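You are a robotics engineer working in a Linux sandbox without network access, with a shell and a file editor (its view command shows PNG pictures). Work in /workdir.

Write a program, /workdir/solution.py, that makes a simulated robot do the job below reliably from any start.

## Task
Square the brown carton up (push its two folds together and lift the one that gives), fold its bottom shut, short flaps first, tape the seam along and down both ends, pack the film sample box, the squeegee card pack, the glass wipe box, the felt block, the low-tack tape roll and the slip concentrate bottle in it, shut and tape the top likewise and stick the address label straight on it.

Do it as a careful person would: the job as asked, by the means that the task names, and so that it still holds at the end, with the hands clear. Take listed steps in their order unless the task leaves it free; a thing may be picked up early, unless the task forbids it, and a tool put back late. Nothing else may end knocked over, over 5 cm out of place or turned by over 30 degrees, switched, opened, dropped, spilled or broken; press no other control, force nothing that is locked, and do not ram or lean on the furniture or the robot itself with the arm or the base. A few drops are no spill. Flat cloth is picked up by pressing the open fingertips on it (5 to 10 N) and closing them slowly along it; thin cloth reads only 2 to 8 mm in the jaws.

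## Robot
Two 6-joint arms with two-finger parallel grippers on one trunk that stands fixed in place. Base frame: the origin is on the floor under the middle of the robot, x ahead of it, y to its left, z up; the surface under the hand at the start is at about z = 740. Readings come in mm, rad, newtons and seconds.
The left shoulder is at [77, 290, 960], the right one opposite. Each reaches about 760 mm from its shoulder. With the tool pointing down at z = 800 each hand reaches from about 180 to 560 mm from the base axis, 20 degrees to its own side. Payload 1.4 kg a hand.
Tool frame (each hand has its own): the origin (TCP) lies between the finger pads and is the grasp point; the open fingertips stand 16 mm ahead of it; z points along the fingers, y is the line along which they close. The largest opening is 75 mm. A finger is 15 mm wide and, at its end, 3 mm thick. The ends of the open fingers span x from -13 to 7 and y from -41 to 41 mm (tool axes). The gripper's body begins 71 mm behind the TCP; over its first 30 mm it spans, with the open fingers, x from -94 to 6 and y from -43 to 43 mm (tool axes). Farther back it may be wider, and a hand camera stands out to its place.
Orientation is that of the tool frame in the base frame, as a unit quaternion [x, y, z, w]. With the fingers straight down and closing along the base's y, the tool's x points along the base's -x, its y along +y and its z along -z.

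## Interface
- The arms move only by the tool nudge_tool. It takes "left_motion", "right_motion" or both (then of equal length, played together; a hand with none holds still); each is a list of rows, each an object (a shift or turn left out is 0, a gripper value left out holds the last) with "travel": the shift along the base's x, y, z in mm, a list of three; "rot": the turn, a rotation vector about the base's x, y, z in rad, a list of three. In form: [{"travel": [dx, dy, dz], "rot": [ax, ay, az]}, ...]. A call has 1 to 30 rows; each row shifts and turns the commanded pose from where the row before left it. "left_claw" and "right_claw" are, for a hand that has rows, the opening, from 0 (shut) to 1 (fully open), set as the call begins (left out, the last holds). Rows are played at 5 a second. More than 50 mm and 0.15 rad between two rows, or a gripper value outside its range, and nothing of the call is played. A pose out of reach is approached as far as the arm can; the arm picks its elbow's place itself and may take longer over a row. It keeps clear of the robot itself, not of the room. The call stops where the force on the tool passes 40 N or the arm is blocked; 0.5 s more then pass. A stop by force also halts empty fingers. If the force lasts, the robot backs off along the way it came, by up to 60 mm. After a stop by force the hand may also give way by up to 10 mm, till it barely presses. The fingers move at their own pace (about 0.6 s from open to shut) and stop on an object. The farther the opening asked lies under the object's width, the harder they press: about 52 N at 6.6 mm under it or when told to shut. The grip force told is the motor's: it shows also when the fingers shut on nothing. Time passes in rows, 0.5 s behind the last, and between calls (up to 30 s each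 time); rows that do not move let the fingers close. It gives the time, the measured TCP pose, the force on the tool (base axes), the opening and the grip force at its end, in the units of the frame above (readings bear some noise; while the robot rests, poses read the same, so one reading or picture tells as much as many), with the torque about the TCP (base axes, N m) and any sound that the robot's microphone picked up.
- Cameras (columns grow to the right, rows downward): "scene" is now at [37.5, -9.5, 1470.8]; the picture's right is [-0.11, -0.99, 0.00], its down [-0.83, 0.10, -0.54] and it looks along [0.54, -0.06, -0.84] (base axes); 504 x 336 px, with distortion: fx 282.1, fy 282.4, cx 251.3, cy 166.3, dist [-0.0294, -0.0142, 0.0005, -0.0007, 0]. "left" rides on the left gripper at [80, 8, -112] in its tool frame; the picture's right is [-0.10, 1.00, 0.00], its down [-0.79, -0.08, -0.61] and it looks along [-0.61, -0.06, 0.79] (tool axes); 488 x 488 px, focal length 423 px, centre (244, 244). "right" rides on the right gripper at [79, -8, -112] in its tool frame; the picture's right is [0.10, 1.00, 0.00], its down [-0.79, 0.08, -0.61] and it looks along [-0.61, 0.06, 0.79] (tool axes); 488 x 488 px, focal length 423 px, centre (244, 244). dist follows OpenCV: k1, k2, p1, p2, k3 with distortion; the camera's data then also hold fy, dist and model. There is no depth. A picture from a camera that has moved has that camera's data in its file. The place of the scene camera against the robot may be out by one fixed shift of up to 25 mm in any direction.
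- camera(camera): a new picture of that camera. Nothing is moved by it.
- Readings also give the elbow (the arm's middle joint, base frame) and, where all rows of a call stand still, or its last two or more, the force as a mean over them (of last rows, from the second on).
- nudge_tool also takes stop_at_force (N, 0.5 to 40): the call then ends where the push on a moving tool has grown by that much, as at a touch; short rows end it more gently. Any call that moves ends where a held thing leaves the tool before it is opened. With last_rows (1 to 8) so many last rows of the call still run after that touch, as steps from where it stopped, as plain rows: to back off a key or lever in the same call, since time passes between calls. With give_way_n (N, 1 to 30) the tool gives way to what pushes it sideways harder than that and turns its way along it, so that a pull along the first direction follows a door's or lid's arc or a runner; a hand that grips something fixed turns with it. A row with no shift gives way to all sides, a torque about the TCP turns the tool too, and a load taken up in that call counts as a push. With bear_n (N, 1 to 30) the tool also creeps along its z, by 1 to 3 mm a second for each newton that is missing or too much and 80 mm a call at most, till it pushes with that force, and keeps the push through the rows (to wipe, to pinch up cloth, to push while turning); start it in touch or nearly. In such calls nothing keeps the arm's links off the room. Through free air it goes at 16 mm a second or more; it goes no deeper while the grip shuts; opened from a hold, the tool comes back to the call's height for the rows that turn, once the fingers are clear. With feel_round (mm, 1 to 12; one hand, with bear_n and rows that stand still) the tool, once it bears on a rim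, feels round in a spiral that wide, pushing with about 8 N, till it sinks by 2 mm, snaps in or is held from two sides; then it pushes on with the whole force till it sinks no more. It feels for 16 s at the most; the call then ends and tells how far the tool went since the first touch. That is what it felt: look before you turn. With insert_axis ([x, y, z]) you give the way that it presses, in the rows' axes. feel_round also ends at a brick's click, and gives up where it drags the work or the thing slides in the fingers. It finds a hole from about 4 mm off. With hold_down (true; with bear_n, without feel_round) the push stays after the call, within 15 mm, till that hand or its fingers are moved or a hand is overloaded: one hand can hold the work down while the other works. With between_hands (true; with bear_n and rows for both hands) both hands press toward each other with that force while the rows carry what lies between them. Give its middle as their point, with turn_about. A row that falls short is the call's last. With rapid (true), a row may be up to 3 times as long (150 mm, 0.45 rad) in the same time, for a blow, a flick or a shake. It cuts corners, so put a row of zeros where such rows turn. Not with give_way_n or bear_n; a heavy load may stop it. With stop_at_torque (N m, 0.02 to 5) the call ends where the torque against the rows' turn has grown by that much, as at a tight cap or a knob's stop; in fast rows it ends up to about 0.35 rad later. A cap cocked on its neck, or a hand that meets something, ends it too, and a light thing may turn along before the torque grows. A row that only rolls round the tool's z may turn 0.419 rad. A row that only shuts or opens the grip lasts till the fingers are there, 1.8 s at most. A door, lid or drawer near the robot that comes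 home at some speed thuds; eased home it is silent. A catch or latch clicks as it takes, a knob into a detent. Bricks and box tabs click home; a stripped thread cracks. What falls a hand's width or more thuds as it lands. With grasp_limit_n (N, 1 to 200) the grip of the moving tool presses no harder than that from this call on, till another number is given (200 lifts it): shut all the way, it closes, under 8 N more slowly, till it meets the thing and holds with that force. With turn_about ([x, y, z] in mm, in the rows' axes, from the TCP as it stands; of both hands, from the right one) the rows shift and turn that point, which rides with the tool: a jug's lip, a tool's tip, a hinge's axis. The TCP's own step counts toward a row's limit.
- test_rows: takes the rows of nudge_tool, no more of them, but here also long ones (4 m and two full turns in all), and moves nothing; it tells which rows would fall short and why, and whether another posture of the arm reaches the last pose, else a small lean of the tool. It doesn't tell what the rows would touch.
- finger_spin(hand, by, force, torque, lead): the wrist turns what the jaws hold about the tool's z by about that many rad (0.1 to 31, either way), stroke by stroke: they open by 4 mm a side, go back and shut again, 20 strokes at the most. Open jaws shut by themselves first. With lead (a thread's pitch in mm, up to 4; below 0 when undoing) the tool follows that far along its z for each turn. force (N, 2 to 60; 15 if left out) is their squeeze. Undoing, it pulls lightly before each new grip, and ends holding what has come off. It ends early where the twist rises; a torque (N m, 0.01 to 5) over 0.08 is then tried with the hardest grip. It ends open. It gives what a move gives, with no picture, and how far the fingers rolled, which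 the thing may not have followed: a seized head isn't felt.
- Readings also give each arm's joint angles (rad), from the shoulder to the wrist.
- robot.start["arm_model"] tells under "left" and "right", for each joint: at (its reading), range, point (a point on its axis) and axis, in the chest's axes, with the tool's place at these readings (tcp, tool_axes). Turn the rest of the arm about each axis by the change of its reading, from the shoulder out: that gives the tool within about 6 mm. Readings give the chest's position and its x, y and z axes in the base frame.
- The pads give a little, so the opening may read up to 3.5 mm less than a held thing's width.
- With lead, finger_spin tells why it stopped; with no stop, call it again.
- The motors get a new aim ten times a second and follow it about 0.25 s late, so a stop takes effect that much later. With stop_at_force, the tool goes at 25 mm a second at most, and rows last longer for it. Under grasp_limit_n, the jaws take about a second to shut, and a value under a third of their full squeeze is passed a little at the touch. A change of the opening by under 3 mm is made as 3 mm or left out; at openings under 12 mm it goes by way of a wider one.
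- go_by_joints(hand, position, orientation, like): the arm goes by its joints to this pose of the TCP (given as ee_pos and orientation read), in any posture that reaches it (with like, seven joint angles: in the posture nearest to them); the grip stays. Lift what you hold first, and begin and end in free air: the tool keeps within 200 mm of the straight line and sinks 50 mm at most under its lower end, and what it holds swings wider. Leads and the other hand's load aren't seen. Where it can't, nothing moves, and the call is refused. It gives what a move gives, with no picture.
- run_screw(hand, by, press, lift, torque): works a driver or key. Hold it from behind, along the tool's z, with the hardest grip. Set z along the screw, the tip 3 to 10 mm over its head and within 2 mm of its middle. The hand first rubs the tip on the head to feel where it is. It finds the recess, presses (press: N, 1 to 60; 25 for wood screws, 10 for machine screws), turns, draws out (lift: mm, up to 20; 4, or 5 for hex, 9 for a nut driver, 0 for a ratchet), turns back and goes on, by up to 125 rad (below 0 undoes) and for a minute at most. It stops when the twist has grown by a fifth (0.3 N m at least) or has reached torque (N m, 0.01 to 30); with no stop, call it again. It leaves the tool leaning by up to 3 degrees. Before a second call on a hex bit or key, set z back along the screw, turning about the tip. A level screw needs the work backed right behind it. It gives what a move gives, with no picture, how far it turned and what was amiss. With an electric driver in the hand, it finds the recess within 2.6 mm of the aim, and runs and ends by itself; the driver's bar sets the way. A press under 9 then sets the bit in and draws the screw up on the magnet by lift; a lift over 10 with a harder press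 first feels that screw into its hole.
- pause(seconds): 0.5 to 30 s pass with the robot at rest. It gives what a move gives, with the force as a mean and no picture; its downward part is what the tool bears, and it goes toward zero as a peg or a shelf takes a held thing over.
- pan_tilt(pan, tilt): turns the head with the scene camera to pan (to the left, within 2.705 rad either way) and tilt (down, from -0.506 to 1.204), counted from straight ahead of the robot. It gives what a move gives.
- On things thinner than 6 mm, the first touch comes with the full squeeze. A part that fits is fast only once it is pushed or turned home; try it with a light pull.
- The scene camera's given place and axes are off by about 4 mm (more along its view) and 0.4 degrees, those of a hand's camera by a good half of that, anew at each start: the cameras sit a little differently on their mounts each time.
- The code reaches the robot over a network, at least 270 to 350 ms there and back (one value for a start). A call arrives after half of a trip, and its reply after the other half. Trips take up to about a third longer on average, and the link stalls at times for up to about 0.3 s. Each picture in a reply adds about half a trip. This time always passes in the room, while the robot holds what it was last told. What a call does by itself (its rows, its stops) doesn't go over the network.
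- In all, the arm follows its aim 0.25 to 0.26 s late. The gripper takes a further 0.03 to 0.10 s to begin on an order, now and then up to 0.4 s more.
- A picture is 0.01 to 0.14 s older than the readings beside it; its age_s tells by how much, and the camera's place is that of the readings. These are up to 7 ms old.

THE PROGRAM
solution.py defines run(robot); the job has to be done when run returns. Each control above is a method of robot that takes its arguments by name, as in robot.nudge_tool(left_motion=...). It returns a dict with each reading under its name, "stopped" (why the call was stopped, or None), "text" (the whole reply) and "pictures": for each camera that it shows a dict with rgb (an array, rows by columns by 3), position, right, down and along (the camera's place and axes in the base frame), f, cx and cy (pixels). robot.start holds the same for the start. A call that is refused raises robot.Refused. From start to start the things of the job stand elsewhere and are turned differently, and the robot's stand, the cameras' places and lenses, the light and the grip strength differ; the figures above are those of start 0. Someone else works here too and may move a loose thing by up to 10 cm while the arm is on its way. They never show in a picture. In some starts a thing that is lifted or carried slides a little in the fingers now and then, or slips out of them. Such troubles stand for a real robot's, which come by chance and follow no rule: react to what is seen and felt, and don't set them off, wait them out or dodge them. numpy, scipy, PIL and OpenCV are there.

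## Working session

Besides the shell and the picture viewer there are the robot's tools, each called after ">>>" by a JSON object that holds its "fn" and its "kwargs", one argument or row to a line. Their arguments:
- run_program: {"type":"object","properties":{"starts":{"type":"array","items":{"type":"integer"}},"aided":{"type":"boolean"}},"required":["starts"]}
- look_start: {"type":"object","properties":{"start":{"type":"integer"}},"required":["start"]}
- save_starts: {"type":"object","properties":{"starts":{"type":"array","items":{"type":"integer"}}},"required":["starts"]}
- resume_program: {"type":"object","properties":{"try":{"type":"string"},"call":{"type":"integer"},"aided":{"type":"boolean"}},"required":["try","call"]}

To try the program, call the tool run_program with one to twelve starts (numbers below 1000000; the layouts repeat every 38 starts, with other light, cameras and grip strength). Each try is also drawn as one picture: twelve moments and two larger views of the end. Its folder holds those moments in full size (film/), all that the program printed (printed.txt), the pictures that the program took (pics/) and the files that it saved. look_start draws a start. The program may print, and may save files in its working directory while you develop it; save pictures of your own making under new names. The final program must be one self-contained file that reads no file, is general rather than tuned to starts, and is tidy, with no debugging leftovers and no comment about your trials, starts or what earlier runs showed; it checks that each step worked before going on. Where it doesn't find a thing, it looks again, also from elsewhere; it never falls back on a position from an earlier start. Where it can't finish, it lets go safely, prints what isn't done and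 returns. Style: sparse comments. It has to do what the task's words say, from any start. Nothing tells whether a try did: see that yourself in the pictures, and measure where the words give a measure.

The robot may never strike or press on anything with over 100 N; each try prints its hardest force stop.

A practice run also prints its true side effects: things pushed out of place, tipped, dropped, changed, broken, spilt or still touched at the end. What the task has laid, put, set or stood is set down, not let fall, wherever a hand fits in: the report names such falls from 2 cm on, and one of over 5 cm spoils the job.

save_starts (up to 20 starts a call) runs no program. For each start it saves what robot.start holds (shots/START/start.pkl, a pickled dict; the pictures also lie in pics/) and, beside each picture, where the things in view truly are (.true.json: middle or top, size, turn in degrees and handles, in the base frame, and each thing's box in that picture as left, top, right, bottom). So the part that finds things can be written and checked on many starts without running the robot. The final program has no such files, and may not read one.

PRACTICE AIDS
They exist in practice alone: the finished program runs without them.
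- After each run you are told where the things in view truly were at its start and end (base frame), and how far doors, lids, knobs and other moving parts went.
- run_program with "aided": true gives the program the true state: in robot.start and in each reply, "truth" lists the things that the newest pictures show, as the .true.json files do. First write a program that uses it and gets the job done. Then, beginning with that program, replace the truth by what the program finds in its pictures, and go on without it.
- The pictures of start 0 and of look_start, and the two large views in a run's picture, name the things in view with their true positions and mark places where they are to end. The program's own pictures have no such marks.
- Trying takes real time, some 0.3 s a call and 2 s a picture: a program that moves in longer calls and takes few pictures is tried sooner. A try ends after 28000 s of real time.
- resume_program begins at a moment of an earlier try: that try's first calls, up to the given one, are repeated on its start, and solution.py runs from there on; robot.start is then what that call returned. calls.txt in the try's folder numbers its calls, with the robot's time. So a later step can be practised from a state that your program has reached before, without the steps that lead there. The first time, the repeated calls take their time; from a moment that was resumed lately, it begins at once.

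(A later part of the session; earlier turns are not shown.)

```bash
cd /workdir; cat src/fold.py src/square.py src/turn.py
```

```text
# ---------------------------------------------------------------- folding

RIDGES = np.array([(-44, 12, -46), (-44, -12, -46), (4, 17, -46), (4, -17, -46)], float)


def pointed(point, R, contact=TIP):
    return pose(np.asarray(point, float) - R @ contact, R)


def leaning(heading, lean, roll=0.0):
    """Tool axes with the fingers leant from straight down towards a heading; the camera is on top at no roll."""
    d = vec(math.cos(heading), math.sin(heading), 0)
    return facing(d * math.sin(lean) - EZ * math.cos(lean), d * math.cos(lean) + EZ * math.sin(lean)) @ rot(EZ, roll)


def sole_path(C, heading, roll, angles):
    """Poses that bear down on a flap's free edge with a flank of the shut fingers; heading 0 is tips inward."""
    toes = math.copysign(1, math.cos(heading))
    R = leaning(heading - math.pi / 2, rad(55), roll)
    ridges = RIDGES @ R.T
    rise = np.arctan2(ridges[:, 2], toes * ridges[:, 1])
    ridge = unit(RIDGES[np.argmin(rise)])
    reach = abs(math.cos(rise.min())) / max(abs((R @ ridge)[1]), 0.5)
    for angle in angles:
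        slope = rad(np.interp(angle, (0, 15, 35), (16, 10, 0)))
        want = -toes * slope + rad(np.interp(angle, (65, 95), (0, 13 * (toes > 0))))
        contact = TIP + ridge * 26 * reach + vec(5 * np.sign(ridge[0]), 3 * np.sign(ridge[1]), -2)
        T = pointed(rot(EX, rad(angle)) @ (0, BOARD, FLAP), rot(EX, toes * (want - rise.min())) @ R, contact)
        yield C @ T, contact, C[:3, :3] @ (0, -math.tan(slope), -1)


class Folding:
    def choose(self, options, what, least=0.0):
        """The best of (score, ...) options."""
        best = max(options, key=lambda o: o[0], default=None)
        if best is None or best[0] < least:
            raise Trouble('found no way to ' + what + ('' if best is None else ' (%.0f)' % best[0]))
        print('   choose', what, [round(float(a), 1) if isinstance(a, float) else a for a in best if isinstance(a, (int, float, str))]) #DEV
        return best[1:]

    def aside(self, h):
        return pose((210, SIGN[h] * 470, 1010), facing((0.25, 0, -1), -EX))

    def alone(self, h, T, **how):
        """Bring one hand to T with the other out of its way."""
        b, o = self.bot, OTHER[h]
        near = b.gaps(h, b.posture(h, T), skip=[*b.solids, 'table'])[0] < 90
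        b.travel(**{h: T}, **({o: self.aside(o)} if near else {}), **how)

    def together(self, **how):
        try:
            self.bot.travel(**how)
        except Trouble:
            self.bot.travel(left=self.aside('left'))
            self.bot.travel(**how)

    def pinches(self, end, goals):
        """Ways to pinch the upper flap at one end of the lying carton and to stand it at one of the (cost, pose) goals."""
        b, box = self.bot, self.box
        wall = max(LONG, key=lambda w: box.crease(w, end)[2, 3])

        def pinch(tilt, slant, along, side):
            return box.crease(wall, end, -tilt) @ pose((along, BOARD / 2, 55), facing((math.sin(slant), 0, -math.cos(slant)), side * EX))

        def way(start, goal):
            inward = -(goal @ inv(box.pose) @ box.crease(wall, end))[:3, 1]
            A, B = shifted(start, 45 * EZ), shifted(goal, 30 * EZ + 25 * inward)
            return [shifted(blend(A, B, t), 45 * math.sin(math.pi * t) * EZ) for t in np.linspace(0, 1, 9)] + [shifted(goal, 12 * EZ + 18 * inward)]
        goals = [(cost, goal) for cost, goal in goals if norm(rotvec(goal @ inv(box.pose))) < 2.1]
        for h, tilt, slant, along, side in itertools.product(SIDES, (15, 25), range(-60, 61, 15), (-40, 0, 40), (1, -1)):
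            grip, held = pinch(rad(tilt), rad(slant), along, side), inv(box.pose) @ pinch(0, rad(slant), along, side)
            first = min(b.merit(h, [grip], skip=['carton', 'arm']), b.merit(h, [grip @ pose((0, 0, -55))], opening=60, skip=['arm']))
            for cost, goal in goals if first > 0 else []:
                path = [T @ held for T in way(grip @ inv(held), goal)]
                score = min(first, b.merit(h, path + [goal @ held @ pose((0, 0, -40))], skip=['carton', 'arm']))
                yield score - 0.1 * (tilt - 15) - 0.03 * abs(along) - cost, h, tilt, slant, along, grip, held, path, goal

    def stand_up(self, end, goals):
        b, box = self.bot, self.box
        h, tilt, _, _, grip, held, path, goal = self.choose(self.pinches(end, goals), 'stand the carton up', -8)
        arm = b.arm[h]
        astride = shifted(grip, -0.9 * tilt * EZ)
        self.alone(h, astride @ pose((0, 0, -55)), claw={h: 60})
        b.settle(h)
        b.move(**{h: astride}, speed=60)
        b.move(**{h: grip}, claw={h: 0}, least=3, rest=2)
        arm.load = (1.0, inv(held)[:3, 3])
        self.note('pinched') #DEV
        b.move(**{h: path[:-1]}, speed=110, spin=0.45, rest=2)
        self.note('path') #DEV
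        b.move(**{h: [path[-1], shifted(goal, -4 * EZ) @ held]}, speed=35)
        self.note('down') #DEV
        arm.load = (0.0, np.zeros(3))
        b.move(claw={h: 30}, rest=2)
        self.note('open') #DEV
        b.move(**{h: goal @ held @ pose((0, 0, -40))}, speed=70)
        self.resurvey([box.moved(goal), box.moved(box.pose)])

    def soles(self, wall, end, angle, hands, shifts):
        """Ways to fold a flap inward, each with its score."""
        b, box = self.bot, self.box
        angles = np.linspace(deg(box.flaps[wall, end]), angle, 10)
        rest = {'carton': box.solids(but=[(wall, end)] + [(w, end) for w in RIM if box.flaps[w, end] > rad(30)])}
        for h, shift, heading, roll in itertools.product(hands, shifts, (0, 20, -20, 180, 160, 200), range(-90, 91, 30)):
            C = shifted(box.crease(wall, end), shift * self.seam(end)[:3, 0])
            steps = list(sole_path(C, rad(heading), rad(roll), angles))
            sweep = [shifted(steps[0][0], 30 * EZ)] + [T for T, _, _ in steps[::3]]
            score = b.merit(h, sweep, skip=['arm'], opening=0, instead=rest)
            yield score - 10 * abs(math.sin(rad(heading))) - 0.04 * (abs(roll) + abs(shift)), h, heading, roll, sweep, steps

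    def pins(self, wall, end, beside):
        """Ways to hold a flap down with the left fingertips while the one on the wall beside is folded."""
        b, box = self.bot, self.box
        C, leftward = box.crease(wall, end), self.seam(end)[:3, 0]
        away = np.sign(C[:3, 0] @ (leftward if wall in LONG else C[:3, 3] - box.crease(beside, end)[:3, 3]))
        rest = {'carton': box.solids(but=[(wall, end)])}
        angles = np.linspace(min(box.flaps[wall, end], rad(85)), math.pi / 2, 3)
        for out, veer, lean, roll in itertools.product((65, 85) if wall in LONG else (20, 32), (0, 20, -20), (15, 30, 45, 55), (180, 135, 225, 90, -90)):
            R = leaning(heading_of(-leftward) + rad(veer), rad(lean), rad(roll))
            poses = [pointed(apply(box.crease(wall, end, a), (away * out, BOARD, 50)), R) for a in angles]
            poses = [shifted(poses[0], z * EZ) for z in (60, 15)] + poses
            yield b.merit('left', poses[::2], skip=['arm', 'fingers'], opening=0, instead=rest) - 0.03 * lean, (out, veer, lean, roll), poses

    def pairs(self, soles, pins):
        b = self.bot
        soles, pins = (sorted(options, key=lambda o: -o[0])[:n] for options, n in ((soles, 20), (pins, 50)))
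        down, up = (b.arm['left'].balls(np.array([b.posture('left', o[-1][k]) for o in pins]), 0) for k in (-1, 0))
        for score, *_, sweep, steps in soles:
            right = [b.arm['right'].balls(b.posture('right', T), 0) for T in sweep]
            room = np.min([ball_gaps(down, r) for r in right] + [ball_gaps(up, right[0])], 0) - 8
            for (own, how, poses), gap in zip(pins, room):
                yield min(score, own, gap) + 0.1 * min(own, gap, 25), str((round(score), _, round(own), how, round(gap))), sweep, steps, poses

    def press_flap(self, wall, end, dwell=3.0, pinned=None):
        """Fold a flap inward; the left hand keeps the flap on the wall named by pinned down meanwhile."""
        b, box = self.bot, self.box
        what = 'fold the %s %s flap' % (wall, end)
        if pinned:
            h, soles = 'right', self.soles(wall, end, 86, ['right'], (-15, -45, -70))
            _, sweep, steps, pin = self.choose(self.pairs(soles, self.pins(pinned, end, wall)), what, -8)
            self.together(left=pin[0], right=sweep[0], claw={'left': 0, 'right': 0})
            b.move(left=pin[1], speed=80)
            b.settle('left', within=2)
            b.move(left=pin[2:], press={'left': -(6.5 if pinned in LONG else 3.5) * EZ}, speed=35)
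            self.note('pinned') #DEV
        else:
            h, *_, sweep, steps = self.choose(self.soles(wall, end, 86, SIDES, [0]), what, -8)
            self.alone(h, sweep[0], claw={h: 0})
        b.settle(h, within=2.5)
        b.move(**{h: steps[0][0]}, speed=50)
        force = 5.5 if wall in SHORT else 8.0
        for i in (1, 4, 7):
            b.arm[h].contact = steps[i + 1][1]
            b.move(**{h: [T for T, _, _ in steps[i:i + 3]]}, press={h: force * steps[i + 2][2]}, speed=35)
            self.note('press') #DEV
        b.pause(dwell)
        b.move(**{h: [T for T, _, _ in steps[-2:3:-1]] + [shifted(steps[4][0], 35 * EZ)]}, press={h: np.zeros(3)}, speed=90)
        b.arm[h].contact = TIP
        box.flaps[wall, end] = rad(47)
        if pinned:
            b.move(left=pin[-2::-1], press={'left': np.zeros(3)}, speed=80)
        self.resurvey([box], [(wall, end)])

    def straddles(self, wall, end, depth):
        b, box = self.bot, self.box
        C, rest = box.crease(wall, end), {'carton': [box.flap(w, end) for w in LONG]}
        for h, side, lean in itertools.product(SIDES, (1, -1), range(-45, 46, 5)):
            R = facing((math.sin(rad(lean)), 0, -math.cos(rad(lean))), side * EX)
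            poses = [C @ pointed((0.5 * depth * math.tan(rad(lean)), -15, z), R) for z in (65, 20, 0, -depth)]
            score = b.merit(h, poses, skip=['carton', 'arm'], opening=60)
            if score > -10:
                yield min(score, b.merit(h, poses, skip=['arm'], opening=60, instead=rest) + 8) - 0.1 * abs(lean), h, lean, poses

    def break_crease(self, wall, end, depth, gap, dwell=0.0):
        """With a finger each side of the wall, bend the flap well past level so that it stays down."""
        b, box = self.bot, self.box
        h, _, (above, touch, level, deep) = self.choose(self.straddles(wall, end, depth), 'set the %s %s flap' % (wall, end), -8)
        self.alone(h, above, claw={h: 60})
        b.settle(h, within=2)
        b.move(**{h: [touch, level]}, press={h: -7 * EZ}, speed=50)
        self.note('level') #DEV
        b.move(**{h: deep}, press={h: -6 * EZ}, speed=40)
        self.note('deep') #DEV
        b.move(claw={h: gap}, press={h: -4 * EZ}, rest=2)
        self.note('squeezed') #DEV
        if dwell:
            b.pause(dwell)
        b.move(claw={h: 60}, rest=2)
        b.move(**{h: [level, above]}, press={h: np.zeros(3)}, speed=90)
        box.flaps[wall, end] = rad(85)
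        self.resurvey([box], [(wall, end)])


# ---------------------------------------------------------------- squaring

def in_plane(lean, pitch):
    """Tool axes in the flat carton's frame: fingers leant towards its right fold, and pitched towards its top."""
    return rot(EX, rad(pitch)) @ facing((math.sin(rad(lean)), 0, -math.cos(rad(lean))), -EY)


def lying_on(F, angle):
    return lying(*apply(F, (WIDTH / 2 * math.cos(rad(angle)), 0, 0))[:2], heading_of(F[:3, 0]), rad(angle))


def right_corner(angle):
    return vec(LENGTH / 2 + WIDTH * math.cos(rad(angle)), 0, BOARD + WIDTH * math.sin(rad(angle)))


def diagonal(angle):
    return unit(vec(-LENGTH / 2, 0, BOARD) - right_corner(angle))


def prop(pitch, lean, along=0.0):
    return pointed((-LENGTH / 2 - 2, along, 0), in_plane(lean, pitch))


def raiser(pitch, angle, along=0.0):
    R = in_plane(np.interp(angle, (18, 35, 65, 95), (-6, 2, 13, 22)), pitch)
    return pointed(right_corner(angle) + (np.interp(angle, (2, 25), (3, 7)), along, 0) + R[:, 2] * np.interp(angle, (2, 14, 50), (9.2, 10, 18)), R)


def fork(pitch, angle, along=0.0):
    half = rad(angle) / 2
    inward = vec(-math.cos(half), 0, -math.sin(half))
    depth = (15 - BOARD / math.cos(half) * math.cos(half) ** 2) / math.tan(half) - BOARD * math.sin(half)
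    return pointed(right_corner(angle) + (0, along, 0) + depth * inward, in_plane(-np.clip(90 - angle / 2, 28, 58), pitch))


class Squaring:
    def ground(self, B):
        """Frame on the table under the middle of the front wall, x to the right fold."""
        x = unit(B[:3, 0] * (1, 1, 0))
        middle = B[:3, 3] - x * WIDTH / 2 * math.cos(self.box.shear)
        return pose((middle[0], middle[1], TABLE), np.column_stack([x, np.cross(EZ, x), EZ]))

    def squaring_merit(self, F, skip=()):
        """How well the hands can square the carton on the frame F, and with what pitch each."""
        b, how = self.bot, dict(skip=['arm', 'table', 'carton', *skip], opening=0)
        left = max((b.merit('left', [F @ prop(p, 25), F @ prop(p, 40), shifted(F @ prop(p, 25), 50 * EZ)], **how) - 0.4 * abs(p - 8), p) for p in (8, 0, 16, 24))
        right = max((b.merit('right', [F @ raiser(p, a) for a in (2, 50, 95)] + [F @ fork(p, a) for a in (45, 90, 140)], **how) - 0.4 * abs(p - 8), p)
                    for p in (8, 16, 24, 32))
        return min(left[0], right[0]), left[1], right[1]

    def flat_spot(self, skip=()):
        """The place nearest to the flat carton's at which it can be squared well."""
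        here = place_of(self.box.pose)
        others = [s for name, group in self.bot.solids.items() if name not in ('carton', *skip) for s in group]
        places = [here] + [vec(x, y, rad(a)) for x in range(350, 511, 20) for y in range(-190, 51, 20) for a in (-90, -100, -80, -110, -70)]

        def effort(x):
            return norm(x[:2] - here[:2]) + 150 * abs(wrap(x[2] - here[2]))
        best = (-1e3, here)
        for x in sorted(places, key=effort):
            toll = 0.03 * effort(x) + 6 * (effort(x) > 0)
            points = beads(lying(*x).solids(), 40)[:, :3]
            room = min(distances(points, others).min() - 15, self.on_table(points) + 50, 25) if effort(x) else 25
            if room - toll > best[0]:
                best = max(best, (min(room, self.squaring_merit(self.ground(lying(*x).pose), skip)[0]) - toll, x), key=lambda o: o[0])
        print('   flat spot', best[0], here, best[1]) #DEV
        return best[1]

    def flat_change(self, goal):
        change = goal - place_of(self.box.pose)
        return np.r_[change[:2], wrap(change[2])]

    def slide_flat(self, goal):
        """Slide and turn the flat carton with a fingertip of each hand on it."""
        b, here = self.bot, place_of(self.box.pose)
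        change = self.flat_change(goal)
        change *= min(1, rad(50) / (abs(change[2]) + 1e-6))
        path = [level(*(here + t * change), TABLE + 11) for t in np.linspace(0, 1, 7)]

        def options(h):
            for spot, lean, veer in itertools.product([(x, y, 0) for x in (-130, -70, 0, 70, 130) for y in (-85, 0, 85)], (20, 35, 50), (0, 20)):
                points = [apply(P, spot) for P in path]
                poses = [pointed(p, leaning(heading_of(p - (60, SIGN[h] * 300, 0)) + SIGN[h] * rad(-veer), rad(lean), math.pi)) for p in points]
                yield b.merit(h, poses[::3] + [shifted(poses[0], 40 * EZ)], 15, skip=['arm', 'table', 'carton'], opening=0) - 0.05 * lean, vec(*spot), poses

        def pairs():
            lefts, rights = ([o for o in options(h) if o[0] > -5] for h in SIDES)
            balls = [[b.arm[h].balls(np.array([b.posture(h, T) for T in o[2][::3]]), 0) for o in group] for h, group in zip(SIDES, (lefts, rights))]
            for (left, one), (right, two) in itertools.product(zip(lefts, balls[0]), zip(rights, balls[1])):
                if norm(left[1] - right[1]) > 135:
                    yield min(left[0], right[0], ball_gaps(one, two).min() - 35) - 0.02 * norm(left[1] + right[1]), left[2], right[2]
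        poses = dict(zip(SIDES, self.choose(pairs(), 'slide the carton', -10)))
        self.together(**{h: shifted(poses[h][0], 40 * EZ) for h in SIDES}, claw={'left': 0, 'right': 0})
        if self.stirred():
            return
        b.move(**{h: poses[h][0] for h in SIDES}, speed=50)
        b.move(press={h: -7 * EZ for h in SIDES}, least=3)
        b.move(**{h: poses[h][1:] for h in SIDES}, speed=50, rest=1)
        self.note('slid') #DEV
        b.move(press={h: np.zeros(3) for h in SIDES}, least=2)
        b.move(**{h: shifted(poses[h][-1], 40 * EZ) for h in SIDES}, speed=90)
        self.box = lying(*(here + change))
        self.retire()
        self.find_flat()

    def open_flat(self):
        """Push the two folds together and lift the right one, which gives."""
        b, box = self.bot, self.box
        F = self.ground(box.pose)
        _, low, high = self.squaring_merit(F)
        x = F[:3, 0]
        left, right = F @ prop(low, 25), F @ raiser(high, 2.2)
        self.together(left=shifted(left, 45 * EZ - 13 * x), right=shifted(right, 45 * EZ + 12 * x), claw={'left': 0, 'right': 0})
        if self.stirred():
            return
        b.move(left=shifted(left, 18 * EZ - 13 * x), right=shifted(right, 18 * EZ + 12 * x), speed=80)
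        b.settle(*SIDES)
        b.move(left=shifted(left, -13 * x), right=shifted(right, 12 * x), speed=40)
        b.move(left=left, right=right, speed=40)
        b.move(press={'left': 21 * x - 2 * EZ, 'right': -21 * x + 0.5 * EZ}, least=10)
        b.move(right=[F @ raiser(high, a) for a in (6, 12)], speed=10)
        self.note('lift') #DEV
        for angles, force in (((18, 25), 11), ((35, 45), 6), ((55, 65, 75), 4), ((85, 95), 3.5)):
            push = force * F[:3, :3] @ diagonal(angles[-1])
            stop = b.move(right=[F @ raiser(high, a) for a in angles], press={'right': push, 'left': -(push @ x) * x - 2 * EZ}, speed=45)
            self.note('arc') #DEV
            if stop or norm(b.error('right')) > 25:
                break
        back = [F @ raiser(high, a) for a in range(angles[-1], min(angles[-1], 45) - 1, -10)]
        b.move(right=back, press={h: np.zeros(3) for h in SIDES}, speed=70)
        b.move(left=shifted(left, 50 * EZ - 25 * x), right=shifted(back[-1], 45 * EZ + 35 * x), speed=80)
        self.resurvey([lying_on(F, shear) for shear in (43, 2.2, 20, 65)])

    def set_square(self, most):
        """Bend the walls past square, so far that they spring back to it."""
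        b, box = self.bot, self.box
        F, start = self.ground(box.pose), deg(box.shear)
        _, low, high = self.squaring_merit(F)
        x = F[:3, 0]
        left, right = F @ prop(low, 40), F @ fork(high, start)
        self.together(left=shifted(left, 30 * EZ - 20 * x), right=right @ pose((0, 0, -55)), claw={'left': 0, 'right': 30})
        if self.stirred():
            return
        b.move(left=shifted(left, 12 * EZ - 10 * x), right=right @ pose((0, 0, -25)), speed=60)
        b.settle(*SIDES)
        b.move(left=[shifted(left, -10 * x), left], right=[right @ pose((0, 0, -10)), right], speed=30)
        for angles in np.linspace(start, 100, 7)[1:].reshape(2, 3):
            push = 5 * F[:3, :3] @ diagonal(angles[-1])
            b.move(right=[F @ fork(high, a) for a in angles], press={'right': push - 7 * EZ * (angles[-1] > 99), 'left': -(push @ x) * x - 2 * EZ}, speed=45)
            self.note('fork') #DEV
        b.move(left=shifted(left, 12 * EZ - 35 * x), right=F @ fork(high, 104), press={'left': np.zeros(3), 'right': -10 * EZ - 1.5 * x}, speed=45)
        b.move(left=shifted(left, 70 * EZ - 130 * x), speed=120)
        self.note('alone') #DEV
        b.move(right=[F @ fork(high, a) for a in np.linspace(110, most, 5)], press={'right': -5.5 * EZ}, speed=45, rest=5)
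        self.note('most') #DEV
        b.move(right=[F @ fork(high, a) for a in np.linspace(most, 92, 6)[1:]], press={'right': -2 * EZ}, speed=50)
        b.move(right=[F @ fork(high, 86) @ pose((0, 0, z)) for z in (-5, -50)], press={'right': np.zeros(3)}, speed=50)
        self.resurvey([lying_on(F, shear) for shear in (86, 45, 65, 105)])


# ---------------------------------------------------------------- moving the carton

class Turning:
    def clasps(self, path, spot, axis):
        """Ways to hold the carton between two fingertips on a line through spot, along a path of poses."""
        b, box = self.bot, self.box
        half = (LENGTH * axis[0] + WIDTH * axis[1]) / 2 + BOARD
        marks = path[::max(1, (len(path) - 1) // 3)]
        rooms = [{'carton': [(T @ inv(box.pose) @ P, size) for P, size in box.solids()]} for T in marks]
        side = np.sign(sum(T[:3, :3] @ axis for T in marks) @ (-0.2, 1, 0))

        def tips(h, poses, lean, off, roll, gap):
            n = axis * side * SIGN[h]
            return [pointed(apply(T, spot + n * (half + gap)), leaning(heading_of(T[:3, :3] @ -n) + rad(off), rad(lean), rad(roll))) for T in poses]

        def options(h):
            for way in itertools.product((20, 35, 50, 65, 75), (0, -20, 20, -40, 40), range(-180, 180, 30)):
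                score = 25.0
                for T, room in zip(tips(h, marks, *way, 0), rooms):
                    score = min(score, b.merit(h, [T], skip=['arm', 'fingers'], opening=0, instead=room)) if score > 0 else score
                if score > 0:
                    score = min(score, b.merit(h, tips(h, [path[0], path[-1]], *way, 30), skip=['arm', 'carton'], opening=0) + 10)
                yield score - 0.04 * abs(way[1]) + 0.03 * way[0], way
        best = {h: max(options(h), key=lambda o: o[0]) for h in SIDES}
        self.clasp_note = best #DEV
        return min(score for score, _ in best.values()), lambda h, poses, gap: tips(h, poses, *best[h][1], gap)

    def lead(self, path, tips, force, speed):
        b = self.bot

        def squeeze(T, f):
            inward = {h: unit(tips(h, [T], 0)[0][:3, 3] - tips(h, [T], 1)[0][:3, 3]) for h in SIDES}
            return {h: f * inward[h] for h in SIDES}
        b.travel(**{h: tips(h, path[:1], 30)[0] for h in SIDES}, claw={'left': 0, 'right': 0})
        b.move(**{h: tips(h, path[:1], 12) for h in SIDES}, speed=60)
        b.settle(*SIDES)
        b.move(**{h: tips(h, path[:1], 2) for h in SIDES}, speed=25)
        b.move(press=squeeze(path[0], force), least=8)
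        self.note('clasped') #DEV
        done = 0
        for done in range(2, len(path), 2):
            part = path[done - 1:done + 1]
            stop = b.move(**{h: tips(h, part, 2) for h in SIDES}, press=squeeze(part[-1], force), speed=speed)
            self.tipnote() #DEV
            if stop or norm(b.error('left') - b.error('right')) > 30:
                break
        b.move(press=squeeze(path[done], 0), least=8)
        b.move(**{h: tips(h, [path[done]], 30) for h in SIDES}, speed=50)
        self.resurvey([self.box.moved(T) for T in (path[-1], path[0], path[done])])

    def tumble(self, veer):
        """Poses in which the carton is lifted by a pivot, swings over on it and is set down on a long wall; and that pivot."""
        B = self.box.pose
        ahead = B[:3, 1] * np.sign(B[:3, 1] @ (1, 0.5, 0))
        pivot, path = B[:3, 3] - 50 * ahead - 5 * EZ, []
        for angle, on, up in ((0, 0, 0), (10, 6, 20), (20, 12, 37), (30, 18, 50), (40, 24, 59), (55, 30, 66), (65, 55, 50), (75, 75, 28), (90, 85, 5)):
            T = turned(turned(B, np.cross(EZ, ahead), rad(angle), pivot), EZ, veer * min(angle / 55, 1), pivot)
            path.append(shifted(T, on * rot(EZ, veer) @ ahead + up * EZ))
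        return path, apply(inv(B), pivot)

    def lay_down(self):
        """Tip the carton, which stands on its top flaps, away from the robot onto a long wall."""
        for last in (False, True):
            ways = [(*self.clasps(path, pivot, EX), path) for path, pivot in map(self.tumble, (rad(-15), rad(-30)))]
            if last or max(way[0] for way in ways) > 6:
                break
            self.bring(vec(max(430, self.bounds[0, 0] + 115), -80, rad(122)))
        tips, path = self.choose(ways, 'lay the carton down', -4)
        self.lead(path, tips, 11.0, 35)

    def move_box(self, goal):
        """Slide the standing carton to another place between two fingertips."""
        B = self.box.pose
        path = [blend(B, goal, t) for t in np.linspace(0, 1, 5)]
        step = abs((goal[:3, 3] - B[:3, 3]) @ B[:3, :3])
        ways = [(*self.clasps(path, spot, axis), axis) for spot, axis in ((vec(0, 45, 0), EX), (vec(0, -45, 0), EX), (vec(0, 0, 0), EY))]
        tips, = self.choose([(score + 10 * (step @ axis) / (norm(step) + 1), tips) for score, tips, axis in ways], 'move the carton')
        self.lead(path, tips, 7.0, 40)
```

```bash
cd /workdir; cat src/tape.py src/pack.py src/label.py
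```

```text
# ---------------------------------------------------------------- taping

ROLL, ROLLER, ROLLER_RADIUS = vec(38, 9, 0), vec(142, -50, -1), 12.0
GUN_LEVEL = TABLE + 29
GUN_SOLIDS = [((-16, -45, -29), (92, 63, 29)), ((-153, -30, -15), (-16, -8, 15)), ((85, -63, -29), (154, -15, 25))]
GUN_BALLS = np.array([(38 + 30 * math.cos(a), 9 + 30 * math.sin(a), 0, 30) for a in np.arange(6) * math.pi / 3]
                     + [(x, -19, 0, 17) for x in (-140, -110, -80, -50, -25)]
                     + [(x, y, z, 15) for x, y in ((140, -48), (112, -42), (85, -40)) for z in (-14, 12)])
FIRST_GRIP = pose((-68, -19, -6), facing(-EZ, -EX))
WORK_GRIP = pose((-50, -19, -6), facing(-EZ, EX))
END_ROLL, TAIL, LEAN_IN, LEAN_OUT = LENGTH / 2 + BOARD + ROLLER_RADIUS, 58.0, -20.0, 44.0


def gun_at(S, s, z, lean):
    """The gun with its roller's axis at (s, z) over the seam S and its handle leant forward by lean."""
    x, y = vec(-math.sin(lean), 0, -math.cos(lean)), vec(-math.cos(lean), 0, math.sin(lean))
    return S @ pointed((s, 0, z), np.column_stack([x, y, np.cross(x, y)]), ROLLER)


def gun_balls(grip):
    return np.c_[apply(inv(grip), GUN_BALLS[:, :3]), GUN_BALLS[:, 3]]


def gun_solids(G):
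    return [block(G, *corners) for corners in GUN_SOLIDS]


class Taping:
    def gun_lies(self, G):
        self.gun, self.bot.solids['gun'] = G, gun_solids(G)

    def find_gun(self):
        before = place_of(self.gun)
        x = self.confirm('right', lambda x: gun_shape(level(*x, GUN_LEVEL)), gun_colours, before, (6, 6, 0.05))
        if x is not None:
            self.gun_lies(level(*x, GUN_LEVEL))
        return x is not None and norm((x - before) * (1, 1, 100)) < 20

    def gun_merit(self, G, grip):
        return self.bot.merit('right', [G @ grip, shifted(G @ grip, 60 * EZ)], skip=['arm', 'gun', 'table'], opening=60)

    def grip_gun(self, grip):
        """Take the gun by its handle; False if it was not where it should be."""
        b, arm = self.bot, self.bot.arm['right']
        self.alone('right', shifted(self.gun @ grip, 60 * EZ), claw={'right': 60})
        b.settle('right')
        if not self.find_gun():
            return False
        b.move(right=shifted(self.gun @ grip, 30 * EZ), speed=80)
        b.move(right=self.gun @ grip, speed=80)
        b.settle('right', within=2, tries=1)
        b.move(claw={'right': 0}, rest=3)
        self.note('gun gripped w%.1f' % b.width('right')) #DEV
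        if abs(b.width('right') - 21.5) > 3 or norm(b.error('right')) > 10:
            b.move(claw={'right': 60}, rest=2)
            b.move(right=shifted(self.gun @ grip, 60 * EZ))
            return False
        arm.load, arm.holds = (4.3, apply(inv(grip), (20, 0, 0))), gun_balls(grip)
        del b.solids['gun']
        b.move(right=shifted(self.gun @ grip, 45 * EZ), speed=60)
        return True

    def lay_gun(self, G, grip):
        b, arm = self.bot, self.bot.arm['right']
        b.travel(right=shifted(G @ grip, 45 * EZ), speed=160)
        b.move(right=shifted(G @ grip, 22 * EZ), speed=80)
        b.settle('right', within=2.5, tries=1)
        b.move(right=G @ grip, speed=40)
        arm.load, arm.holds = (0.0, np.zeros(3)), np.zeros((0, 4))
        b.move(right=G @ grip, rest=1)
        b.move(claw={'right': 60}, rest=2)
        b.move(right=shifted(G @ grip, 60 * EZ), speed=120)
        self.gun_lies(G)

    def gun_spots(self):
        """Places near the gun's own from which it can be taken the other way round."""
        others = [s for name, group in self.bot.solids.items() if name != 'gun' for s in group]
        for turn, dx, dy in itertools.product(range(35, 96, 10), (-80, -50, -20, 10), (-90, -60, -30, 0, 30)):
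            G = shifted(turned(self.gun_home, EZ, rad(turn), apply(self.gun_home, ROLL)), (dx, dy, 0))
            points = beads(gun_solids(G), 25)[:, :3]
            room = min(distances(points, others).min() - 25, self.on_table(points) + 15, self.off_work(gun_solids(G)), 20)
            if room > -5:
                yield min(room, self.gun_merit(G, FIRST_GRIP), self.gun_merit(G, WORK_GRIP)) - 0.03 * (turn + norm((dx + 50, dy + 30))), turn, dx, dy, G

    def take_gun(self):
        """Get the gun into the hand ready for taping, turning it on the table first if need be."""
        for _ in range(8):
            if self.gun_merit(self.gun, WORK_GRIP) > 0:
                if self.grip_gun(WORK_GRIP):
                    return
            elif self.grip_gun(FIRST_GRIP):
                self.gun_home = self.gun if self.gun_home is None else self.gun_home
                self.lay_gun(self.choose(self.gun_spots(), 'turn the tape gun', -8)[-1], FIRST_GRIP)
        raise Trouble('could not take the tape gun')

    def return_gun(self):
        for _ in range(5):
            if abs(twist(inv(self.gun_home) @ self.gun) * (1, 1, 1, 150, 150, 150)).max() < 15:
                return
            if self.grip_gun(FIRST_GRIP):
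                self.lay_gun(self.gun_home, FIRST_GRIP)
                self.find_gun()
        raise Trouble('could not put the tape gun back')

    def seam(self, end):
        """Frame on the shut flaps: x along the seam from right to left, z up."""
        B = self.box.pose
        x = unit(B[:3, 0] * (1, 1, 0))
        x = x * np.sign(x @ (-0.4, 1, 0))
        return pose(apply(B, (0, 0, END[end] * (RIM['front'] + BOARD))), np.column_stack([x, np.cross(EZ, x), EZ]))

    def tape_path(self, S):
        marks = ((-165, -40, LEAN_IN), (-END_ROLL, -TAIL, LEAN_IN), (-END_ROLL, 0, LEAN_IN), (0, 12, 0),
                 (105, 12, LEAN_OUT - 12), (END_ROLL, -TAIL, LEAN_OUT), (END_ROLL + 30, -TAIL, LEAN_OUT - 20))
        return [gun_at(S, s, z, rad(lean)) @ WORK_GRIP for s, z, lean in marks]

    def seam_hold(self, S, z):
        return S @ pointed((55, 0, z), leaning(math.pi, rad(40), math.pi))

    def side_hold(self, S):
        """Where the left hand can bear on the carton while the gun goes down the far end."""
        b = self.bot
        gun = b.arm['right'].balls(np.array([b.posture('right', T) for T in self.tape_path(S)[4:]]), 22)
        for s, heading, lean, roll in itertools.product((-60, 0, 60), (90, 120, 150), (35, 55), (180, 120)):
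            T = S @ pointed((s, -50, 0), leaning(rad(heading), rad(lean), rad(roll)))
            poses = [shifted(T, 12 * EZ), shifted(T, 45 * EZ)]
            score = b.merit('left', poses, skip=['arm', 'carton'], opening=0)
            if score > 0:
                score = min(score, ball_gaps(gun, b.arm['left'].balls(b.posture('left', T), 0)).min() - 10)
            yield score - 0.02 * (abs(s) + lean), s, heading, lean, roll, T

    def roll_to(self, S, s, z, lean, force, speed=35.0):
        """Run the roller to a place, bearing on the carton with a force given in the seam's axes."""
        b = self.bot
        goal, push = gun_at(S, s, z, rad(lean)) @ WORK_GRIP, S[:3, :3] @ force
        b.move(right=goal, press={'right': push}, speed=speed, spin=0.35, least=3)
        miss = self.roller(S) - (s, 0, z)
        free = np.asarray(force) == 0
        if abs(miss[free]).max() > 3:
            b.move(right=shifted(goal, -S[:3, :3] @ np.clip(miss * free, -10, 10)), speed=30)
        self.rep(S, (s, z)) #DEV

    def roller(self, S):
        return apply(inv(S) @ self.bot.at('right') @ inv(WORK_GRIP), ROLLER)

    def tape(self, end):
        b, box = self.bot, self.box
        S = self.seam(end)
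        b.arm['right'].contact = apply(inv(WORK_GRIP), ROLLER)
        b.travel(right=self.tape_path(S)[0], left=self.seam_hold(S, 80), claw={'left': 64}, speed=180)
        b.settle('left')
        b.move(left=self.seam_hold(S, 38), speed=60)
        b.move(left=self.seam_hold(S, 20), press={'left': -10 * EZ}, speed=30)
        b.move(left=self.seam_hold(S, 0), press={'left': -16 * EZ}, claw={'left': 26}, speed=18)
        for wall in RIM:
            box.flaps[wall, end] = rad(90)
        self.survey()
        self.ck('held') #DEV
        S = self.seam(end)
        b.move(right=gun_at(S, -END_ROLL - 14, -TAIL, rad(LEAN_IN)) @ WORK_GRIP, speed=60)
        b.settle('right')
        self.roll_to(S, -END_ROLL, -TAIL, LEAN_IN, (0, 0, 0), speed=20)
        self.roll_to(S, -END_ROLL, -TAIL, LEAN_IN, (5.5, 0, 0))
        self.roll_to(S, -END_ROLL, -25, LEAN_IN, (5.5, 0, 0))
        self.roll_to(S, -END_ROLL, -9, LEAN_IN, (4.5, 0, 0), speed=15)
        self.roll_to(S, -END_ROLL, -9, LEAN_IN, (0, 0, 0))
        b.move(right=[gun_at(S, s, z, rad(LEAN_IN)) @ WORK_GRIP for s, z in ((-END_ROLL - 3, 8), (-119, 17))], speed=30)
        self.roll_to(S, -106, 14, LEAN_IN, (0, 0, 0), speed=20)
        self.roll_to(S, -106, 12, LEAN_IN, (0, 0, -6))
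        self.roll_to(S, -50, 12, -8, (0, 0, -7))
        self.roll_to(S, 8, 12, 0, (0, 0, -9))
        b.move(press={'left': np.zeros(3)}, least=3)
        b.move(left=shifted(b.aim('left'), S[:3, :3] @ (30, 0, 50)), speed=80)
        b.travel(left=self.aside('left'), claw={'left': 0})
        self.roll_to(S, 60, 12, 18, (0, 0, -7))
        self.roll_to(S, 104, 12, LEAN_OUT - 12, (0, 0, -5.5), speed=25)
        self.survey()
        *_, hold = self.choose(self.side_hold(S), 'hold the carton')
        b.travel(left=shifted(hold, 45 * EZ))
        b.move(left=hold, speed=50)
        b.move(press={'left': -15 * EZ}, least=4)
        self.ck('side') #DEV
        self.roll_to(S, 104, 12, LEAN_OUT - 12, (0, 0, 0))
        b.move(right=[gun_at(S, s, z, rad(LEAN_OUT)) @ WORK_GRIP for s, z in ((121, 15), (END_ROLL + 4, 6))], speed=30)
        self.roll_to(S, END_ROLL + 2, -10, LEAN_OUT, (0, 0, 0), speed=20)
        self.roll_to(S, END_ROLL, -10, LEAN_OUT, (-4.5, 0, 0))
        self.roll_to(S, END_ROLL, -TAIL, LEAN_OUT, (-5.5, 0, 0), speed=25)
        self.ck('down') #DEV
        self.cut(S)
        self.taped.add(end)
        self.resurvey([box])

    def cut(self, S):
        b = self.bot
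        b.heard = ''
        for lean in (36, 29, 22, 15):
            self.roll_to(S, END_ROLL + 0.4 * (LEAN_OUT - lean), -TAIL, lean, (-3, 0, 0))
            if 'snap' in b.heard:
                break
        self.roll_to(S, END_ROLL + 25, -TAIL, lean, (0, 0, 0))
        b.move(press={'left': np.zeros(3)}, least=3)
        b.move(left=shifted(b.aim('left'), 50 * EZ), right=gun_at(S, END_ROLL + 40, -TAIL + 30, rad(lean)) @ WORK_GRIP, speed=60)
        b.arm['right'].contact = TIP
        b.travel(left=self.aside('left'))
        self.lay_gun(self.gun, WORK_GRIP)


# ---------------------------------------------------------------- packing

class Good:
    """A thing to pack. Its pose is the middle of its underside, x along its long side."""

    def __init__(self, name, size, hue, printed, slot, grip):
        self.name, self.size, self.hue, self.printed = name, vec(*size), hue, printed
        self.slot, self.grip = vec(*slot), grip
        self.is_round = size[0] == size[1]
        self.pose = None

    def solid(self, P=None):
        half = self.size / 2
        return block(self.pose if P is None else P, (-half[0], -half[1], 0), (half[0], half[1], self.size[2]))

    def shape(self, P):
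        radius, height = self.size[0] / 2, self.size[2]
        if not self.is_round:
            return [cuboid(*self.solid(P))]
        return [drum(P, radius, 0, height)] if height < 2 * radius else [drum(P, radius, 0, 50), drum(P, 10.5, 50, height)]


def all_goods():
    """In packing order. The slot is on the carton's floor; the grip is lean, place along and height of the fingertips."""
    return [Good('glass wipe box', (70, 48, 28), (180, 16, 0.25), True, (70, 23, 0), (35, -8, 8)),
            Good('low-tack tape roll', (52, 52, 19), (50, 7, 0.35), False, (72, -31, 0), (35, -5, 7)),
            Good('squeegee card pack', (88, 54, 18), (22, 6, 0.4), True, (-18, 20, 0), (8, 30, 6)),
            Good('film sample box', (140, 36, 36), (219, 12, 0.33), True, (-30, -29, 0), (0, 34, 21)),
            Good('felt block', (70, 36, 24), (33, 5, 0.25), False, (-2, -28, 36), (0, 4, 8)),
            Good('slip concentrate bottle', (34, 34, 71), (95, 20, 0.25), True, (0, 19, 18), (0, 0, 24))]


def grip_on(lean, along, height):
    return pointed((along, 0, height), leaning(0, rad(lean), math.pi))


class Packing:
    def place_good(self, good, P):
        good.pose = P
        self.bot.solids[good.name] = [good.solid()]

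    def find_good(self, good, h):
        """Look at a good from close by; True if it lies about where it was thought to."""
        before = place_of(good.pose)
        x = self.confirm(h, lambda x: good.shape(level(*x)), lambda view: good_colours(view, good, good.pose[:3, 3]),
                         before, (8, 8, 1e-3 if good.is_round else 0.1))
        if x is not None:
            self.place_good(good, level(*x))
        return x is not None and norm((x - before) * (1, 1, 60)) < 15

    def grips(self, h, good, kinds):
        """Ways to take a good from the table: score, its frame for that grip, and the grip."""
        b = self.bot
        outward = heading_of(good.pose[:3, 3] - (60, SIGN[h] * 300, 0)) - heading_of(good.pose[:3, 0])
        for turn in outward + np.radians([0, 25, -25, 50, -50, 80, -80]) if good.is_round else (0, math.pi):
            P = good.pose @ pose(R=rot(EZ, turn))
            for kind in kinds:
                T, wide = P @ grip_on(*kind), min(good.size[1] + 22, 75)
                score = b.merit(h, [T, self.hover(T), shifted(T, 40 * EZ)], 14, skip=['arm', 'table', good.name], opening=wide)
                yield score - 0.1 * kind[0] - 0.05 * abs(kind[1]) - abs(wrap(turn - outward)), h, P, kind

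    def hover(self, T):
        return shifted(T, 8 * EZ - 62 * T[:3, 2])

    def take(self, good, h, P, kind):
        """Grasp and lift a good; False if it has been moved meanwhile or is not in the fingers."""
        b, arm = self.bot, self.bot.arm[h]
        grip = grip_on(*kind)
        self.alone(h, self.hover(P @ grip), claw={h: min(good.size[1] + 22, 75)})
        b.settle(h, within=2)
        before = good.pose
        if not self.find_good(good, h):
            return False
        P = good.pose @ inv(before) @ P
        b.move(**{h: shifted(P @ grip, (good.size[2] + 8 - kind[2]) * EZ)}, speed=80)
        b.settle(h, within=2, tries=2)
        b.move(**{h: P @ grip}, speed=50)
        b.settle(h, within=2.5, tries=1)
        b.move(claw={h: 0}, rest=4, grasp_limit_n=25)
        self.note('gripped w%.1f' % b.width(h)) #DEV
        if abs(b.width(h) - good.size[1] + 1.5) > 5:
            b.move(claw={h: 75}, rest=2)
            b.move(**{h: self.hover(P @ grip)})
            return False
        del b.solids[good.name]
        arm.load = (0.6, np.zeros(3))
        arm.holds = beads([good.solid(inv(grip))], 18)
        return not b.move(**{h: shifted(P @ grip, 40 * EZ)}, speed=90)

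    def let_go(self, h, good, P):
        b, arm = self.bot, self.bot.arm[h]
        arm.load, arm.holds = (0.0, np.zeros(3)), np.zeros((0, 4))
        b.move(claw={h: good.size[1] + 8}, rest=2, grasp_limit_n=200)
        self.place_good(good, P)

    def free_spots(self, good):
        """Places on the table, out of the carton's way, where the left hand can take a good for packing."""
        others = [s for name, group in self.bot.solids.items() if name != good.name for s in group]
        for reach, bearing, turn in itertools.product(range(300, 500, 30), range(-15, 50, 8), (0, 30, -30)):
            spot = vec(60, 300, TABLE) + reach * rot(EZ, rad(bearing)) @ EX
            P = pose(spot, rot(EZ, rad(bearing + turn)))
            points = beads([good.solid(P)], 18)[:, :3]
            room = min(distances(points, others).min() - 35, self.on_table(points), self.off_work([good.solid(P)]) - 8, 25)
            if room > 0:
                yield room - 0.05 * abs(turn), P

    def any_grip(self, good):
        length, _, height = good.size
        kinds = itertools.product((0, 20, 32, 42), [0] if length < 80 else [0, -0.25 * length], [max(7, height / 3)])
        return max(self.grips('left', good, list(kinds)), key=lambda o: o[0])

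    def lane(self, good):
        """Places on the table along which a good can slide to where the left hand reaches down."""
        start = good.pose[:3, 3]
        grid = start + 20.0 * np.stack(np.meshgrid(np.arange(-20, 6), np.arange(-15, 30), [0], indexing='ij'), -1)[:, :, 0]
        body = beads([good.solid()], 30)[:, :3] - start
        others = [s for name, group in self.bot.solids.items() if name != good.name for s in group]
        room = distances(grid[:, :, None] + body, others).min(-1) - 18
        reach = [np.linalg.norm(grid[..., :2] - (60, SIGN[h] * 300), axis=-1) for h in SIDES]
        toll = 1 + np.clip(20 - room, 0, 40) ** 2 / 60 + 30 * (np.minimum(*reach) > 725)
        value = np.where((reach[0] < 465) & (room > 20) & (grid[..., 0] > 340), 0.0, 1e4)
        steps = np.hypot(*np.mgrid[-1:2, -1:2])
        for _ in range(70):
            value = np.minimum(value, ndimage.grey_erosion(value, structure=-steps, mode='nearest') + toll)
        cell, cells = np.array((20, 15)), []
        value = np.pad(value, 1, constant_values=1e5)
        while value[cell[0] + 1, cell[1] + 1] > 0 and len(cells) < 40:
            cell = cell + np.unravel_index(np.argmin(value[cell[0]:cell[0] + 3, cell[1]:cell[1] + 3] + steps), (3, 3)) - 1
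            cells.append(grid[tuple(cell)])
        return np.array(cells)

    def drag(self, good):
        """Draw a good that is hard to reach nearer, with a fingertip on its top."""
        b = self.bot
        lane = self.lane(good)
        if not len(lane):
            raise Trouble('found no way to take the ' + good.name)

        def top():
            onward = unit(lane[min(2, len(lane) - 1)] - good.pose[:3, 3])
            return good.pose[:3, 3] + (good.size[2] + 3) * EZ - onward * (19 if good.is_round else 0.2 * good.size[1])

        def options():
            for h, lean, roll, veer in itertools.product(SIDES, (35, 48, 60), (180, 120, -120), (0, 20, -20)):
                def touch(spot):
                    return pointed(spot, leaning(heading_of(spot - (60, SIGN[h] * 300, 0)) + rad(veer), rad(lean), rad(roll)))
                if b.merit(h, [touch(top()), shifted(touch(top()), 35 * EZ)], skip=['arm', good.name], opening=0) > 2:
                    path = (touch(top() + spot - good.pose[:3, 3]) for spot in lane)
                    path = list(itertools.takewhile(lambda T: b.merit(h, [T], skip=['arm', good.name], opening=0) > 0, path))
                    yield len(path) + 4 * (h == 'left') - 0.01 * (lean + abs(veer)) if path else -1, h, touch(top()), path
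        h, T, path = self.choose(options(), 'reach the ' + good.name)
        self.alone(h, shifted(T, 35 * EZ), claw={h: 0})
        before = good.pose[:3, 3]
        if not self.find_good(good, h):
            return
        off = good.pose[:3, 3] - before
        b.move(**{h: shifted(T, off + 12 * EZ)}, speed=60)
        b.settle(h)
        b.move(**{h: shifted(T, off)}, speed=30)
        b.move(press={h: -4.5 * EZ}, least=3)
        b.move(**{h: [shifted(U, off) for U in path]}, speed=50)
        b.move(press={h: np.zeros(3)}, least=2)
        b.move(**{h: shifted(b.aim(h), 35 * EZ)}, speed=80)
        self.place_good(good, shifted(good.pose, path[-1][:3, 3] - T[:3, 3]))
        self.find_good(good, h)

    def shift_good(self, good):
        """Set a good down on a free spot, lying well for packing."""
        b = self.bot
        score, _, P, kind = self.any_grip(good)
        if score < -6:
            return self.drag(good)
        grip = grip_on(*kind)

        def spots():
            for room, Q in sorted(self.free_spots(good), key=lambda o: -o[0])[:40]:
                poses = [Q @ grip, self.hover(Q @ grip), Q @ grip_on(*good.grip), self.hover(Q @ grip_on(*good.grip))]
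                yield min(room, b.merit('left', poses, skip=['arm', 'table', good.name], opening=75)), Q
        Q, = self.choose(spots(), 'put the %s down' % good.name)
        if self.take(good, 'left', P, kind):
            b.travel(left=shifted(Q @ grip, 40 * EZ))
            b.move(left=shifted(Q @ grip, 12 * EZ), speed=80)
            b.settle('left', within=2, tries=1)
            b.move(left=Q @ grip, speed=30)
            self.let_go('left', good, Q)
            b.move(left=self.hover(Q @ grip), speed=100)

    def floor(self):
        """Frame on the carton's floor, x along it and away from the left shoulder."""
        B = self.box.pose
        x = B[:3, 0] * np.sign(B[:3, 0] @ (B[:3, 3] - (60, 300, 0)))
        return pose(apply(B, (0, 0, -RIM['left'])), np.column_stack([x, np.cross(EZ, x), EZ]))

    def way_in(self, good, K):
        """Tool poses from above the flaps down to the good's slot, each with the most room."""
        b = self.bot
        lean, along, height = good.grip
        spot = good.slot + (along, 0, height)
        cant = rot(EX, math.asin(np.sign(spot[1]) * max(0, abs(spot[1]) + good.size[1] / 2 - 42) / 80))
        path = [K @ pointed(spot + 3 * EZ, cant @ leaning(0, rad(lean), math.pi))]
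        while apply(path[0], b.arm['left'].holds[:, :3])[:, 2].min() < TABLE + 205:
            def options():
                for dx, dy, tilt in itertools.product((0, -4, 4, -9, 9), (0, -0.25 * spot[1] * (len(path) > 2)), (0, -3, 3, 7)):
                    if len(path) > 1 or not tilt:
                        T = K @ pointed(spot + (dx, dy, 22), cant @ leaning(0, rad(lean + tilt), math.pi))
                        score = b.merit('left', [T], 18, skip=['arm', *[g.name for g in self.goods]], opening=good.size[1] + 8)
                        yield score - 0.05 * (abs(dx) + abs(tilt)), vec(dx, dy, 22), tilt, T
            score, step, tilt, T = max(options(), key=lambda o: o[0])
            spot, lean = spot + step, lean + tilt
            path.insert(0, T)
        return path

    def pack(self, good):
        b = self.bot
        for _ in range(6):
            score, h, P, kind = max(self.grips('left', good, [good.grip]), key=lambda o: o[0])
            if score < -3:
                self.shift_good(good)
            elif self.take(good, h, P, kind):
                break
        self.survey()
        K = self.floor()
        path = self.way_in(good, K)
        b.travel(left=path[0])
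        b.move(left=path[1:3], speed=60)
        b.settle('left', within=2)
        b.move(left=path[3:-2], speed=45)
        b.settle('left', within=2.5, tries=1)
        b.move(left=path[-2:], speed=30)
        self.note('in') #DEV
        self.let_go('left', good, K @ pose(good.slot))
        b.move(left=path[-2::-1], speed=80)
        self.survey()


# ---------------------------------------------------------------- labelling

LABEL, LABEL_LEVEL, BITE = vec(114, 76), TABLE + 75.5, 15.0


def label_grip(pitch, roll):
    """The tool in the label's frame (x from its free end to its rear), fingers above and below it."""
    return pointed((BITE - LABEL[0] / 2, 0, 0), leaning(0, rad(90 - pitch), rad(roll)))


class Labelling:
    def label_lies(self, L):
        self.label = L
        self.bot.solids['feeder'] = [block(L, (-33, -60, -75), (85, 60, 0))]

    def find_label(self):
        before = place_of(self.label)
        x = self.confirm('right', lambda x: label_shape(level(*x, LABEL_LEVEL)), paper, before, (5, 5, 0.04))
        if x is not None:
            self.label_lies(level(*x, LABEL_LEVEL))
        return x is not None and norm((x - before) * (1, 1, 100)) < 12

    def label_spots(self):
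        S = self.seam('top')
        return [S @ pose((0, side * 29, 0), rot(EZ, turn)) for side in (1, -1) for turn in (0, math.pi)]

    def take_label(self):
        b = self.bot

        def options():
            for pitch, roll, goal in itertools.product((10, 20, 30), (90, -90), self.label_spots()):
                T, laid = self.label @ label_grip(pitch, roll), shifted(goal @ label_grip(35, roll), 3 * EZ)
                score = min(b.merit('right', [T, T @ pose((0, 0, -45)), shifted(T, 50 * EZ)], skip=['arm', 'fingers'], opening=24),
                            b.merit('right', [laid, laid @ pose((0, 0, -40)), shifted(laid, 50 * EZ)], skip=['arm', 'fingers'], opening=0) + 10)
                yield score - 0.2 * pitch, pitch, roll, goal
        pitch, roll, goal = self.choose(options(), 'take the label', -8)
        grip = label_grip(pitch, roll)
        self.alone('right', self.label @ grip @ pose((0, 0, -45)), claw={'right': 24})
        b.settle('right')
        if not self.find_label():
            return None
        T = self.label @ grip
        b.move(right=shifted(T, -22 * self.label[:3, 0]), speed=50)
        b.settle('right')
        b.move(right=T, speed=40)
        self.shot('at') #DEV
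        b.move(claw={'right': 0}, rest=4)
        self.shot('shut') #DEV
        for back, up in ((3, 12), (12, 30), (30, 50), (60, 60)):
            b.move(right=shifted(T, up * EZ - back * self.label[:3, 0]), speed=25)
            self.shot('pull') #DEV
        return roll, goal

    def stick_label(self, roll, goal):
        b, along = self.bot, goal[:3, 0]

        def lowered(height):
            return shifted(goal @ label_grip(32, roll), (height + 3) * EZ + 0.56 * height ** 2 / (LABEL[0] - BITE) * along)
        self.alone('right', lowered(75))
        b.settle('right')
        b.move(right=[lowered(z) for z in (52, 35, 20, 8, 3)], speed=25, rest=3)
        b.move(right=lowered(6), claw={'right': 12}, rest=4)
        b.move(right=shifted(lowered(6), -32 * along), speed=20)
        b.move(right=shifted(lowered(6), 45 * EZ - 45 * along), speed=80)

    def dab_label(self, L):
        b = self.bot

        def options():
            for h, veer, lean, roll in itertools.product(SIDES, (0, 180), (10, 25, 40), (180, 0)):
                R = leaning(rad(veer), rad(lean), rad(roll))
                poses = [L @ pointed((x, 0, z), R) for x in (-50, 50) for z in (0, 35)]
                yield b.merit(h, poses, skip=['arm', 'fingers'], opening=38) - 0.1 * lean, h, veer, lean, R
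        h, _, _, R = self.choose(options(), 'press the label on')
        self.alone(h, L @ pointed((50, 0, 35), R), claw={h: 38})
        for x in np.linspace(50, -50, 8):
            b.move(**{h: L @ pointed((x, 0, 12), R)}, press={h: np.zeros(3)}, speed=60, least=2)
            b.move(**{h: L @ pointed((x, 0, 0), R)}, press={h: -7 * EZ}, least=3, rest=1)
            b.move(**{h: L @ pointed((x, 0, 12), R)}, press={h: np.zeros(3)}, least=2)
        b.move(**{h: L @ pointed((-50, 0, 45), R)})
```

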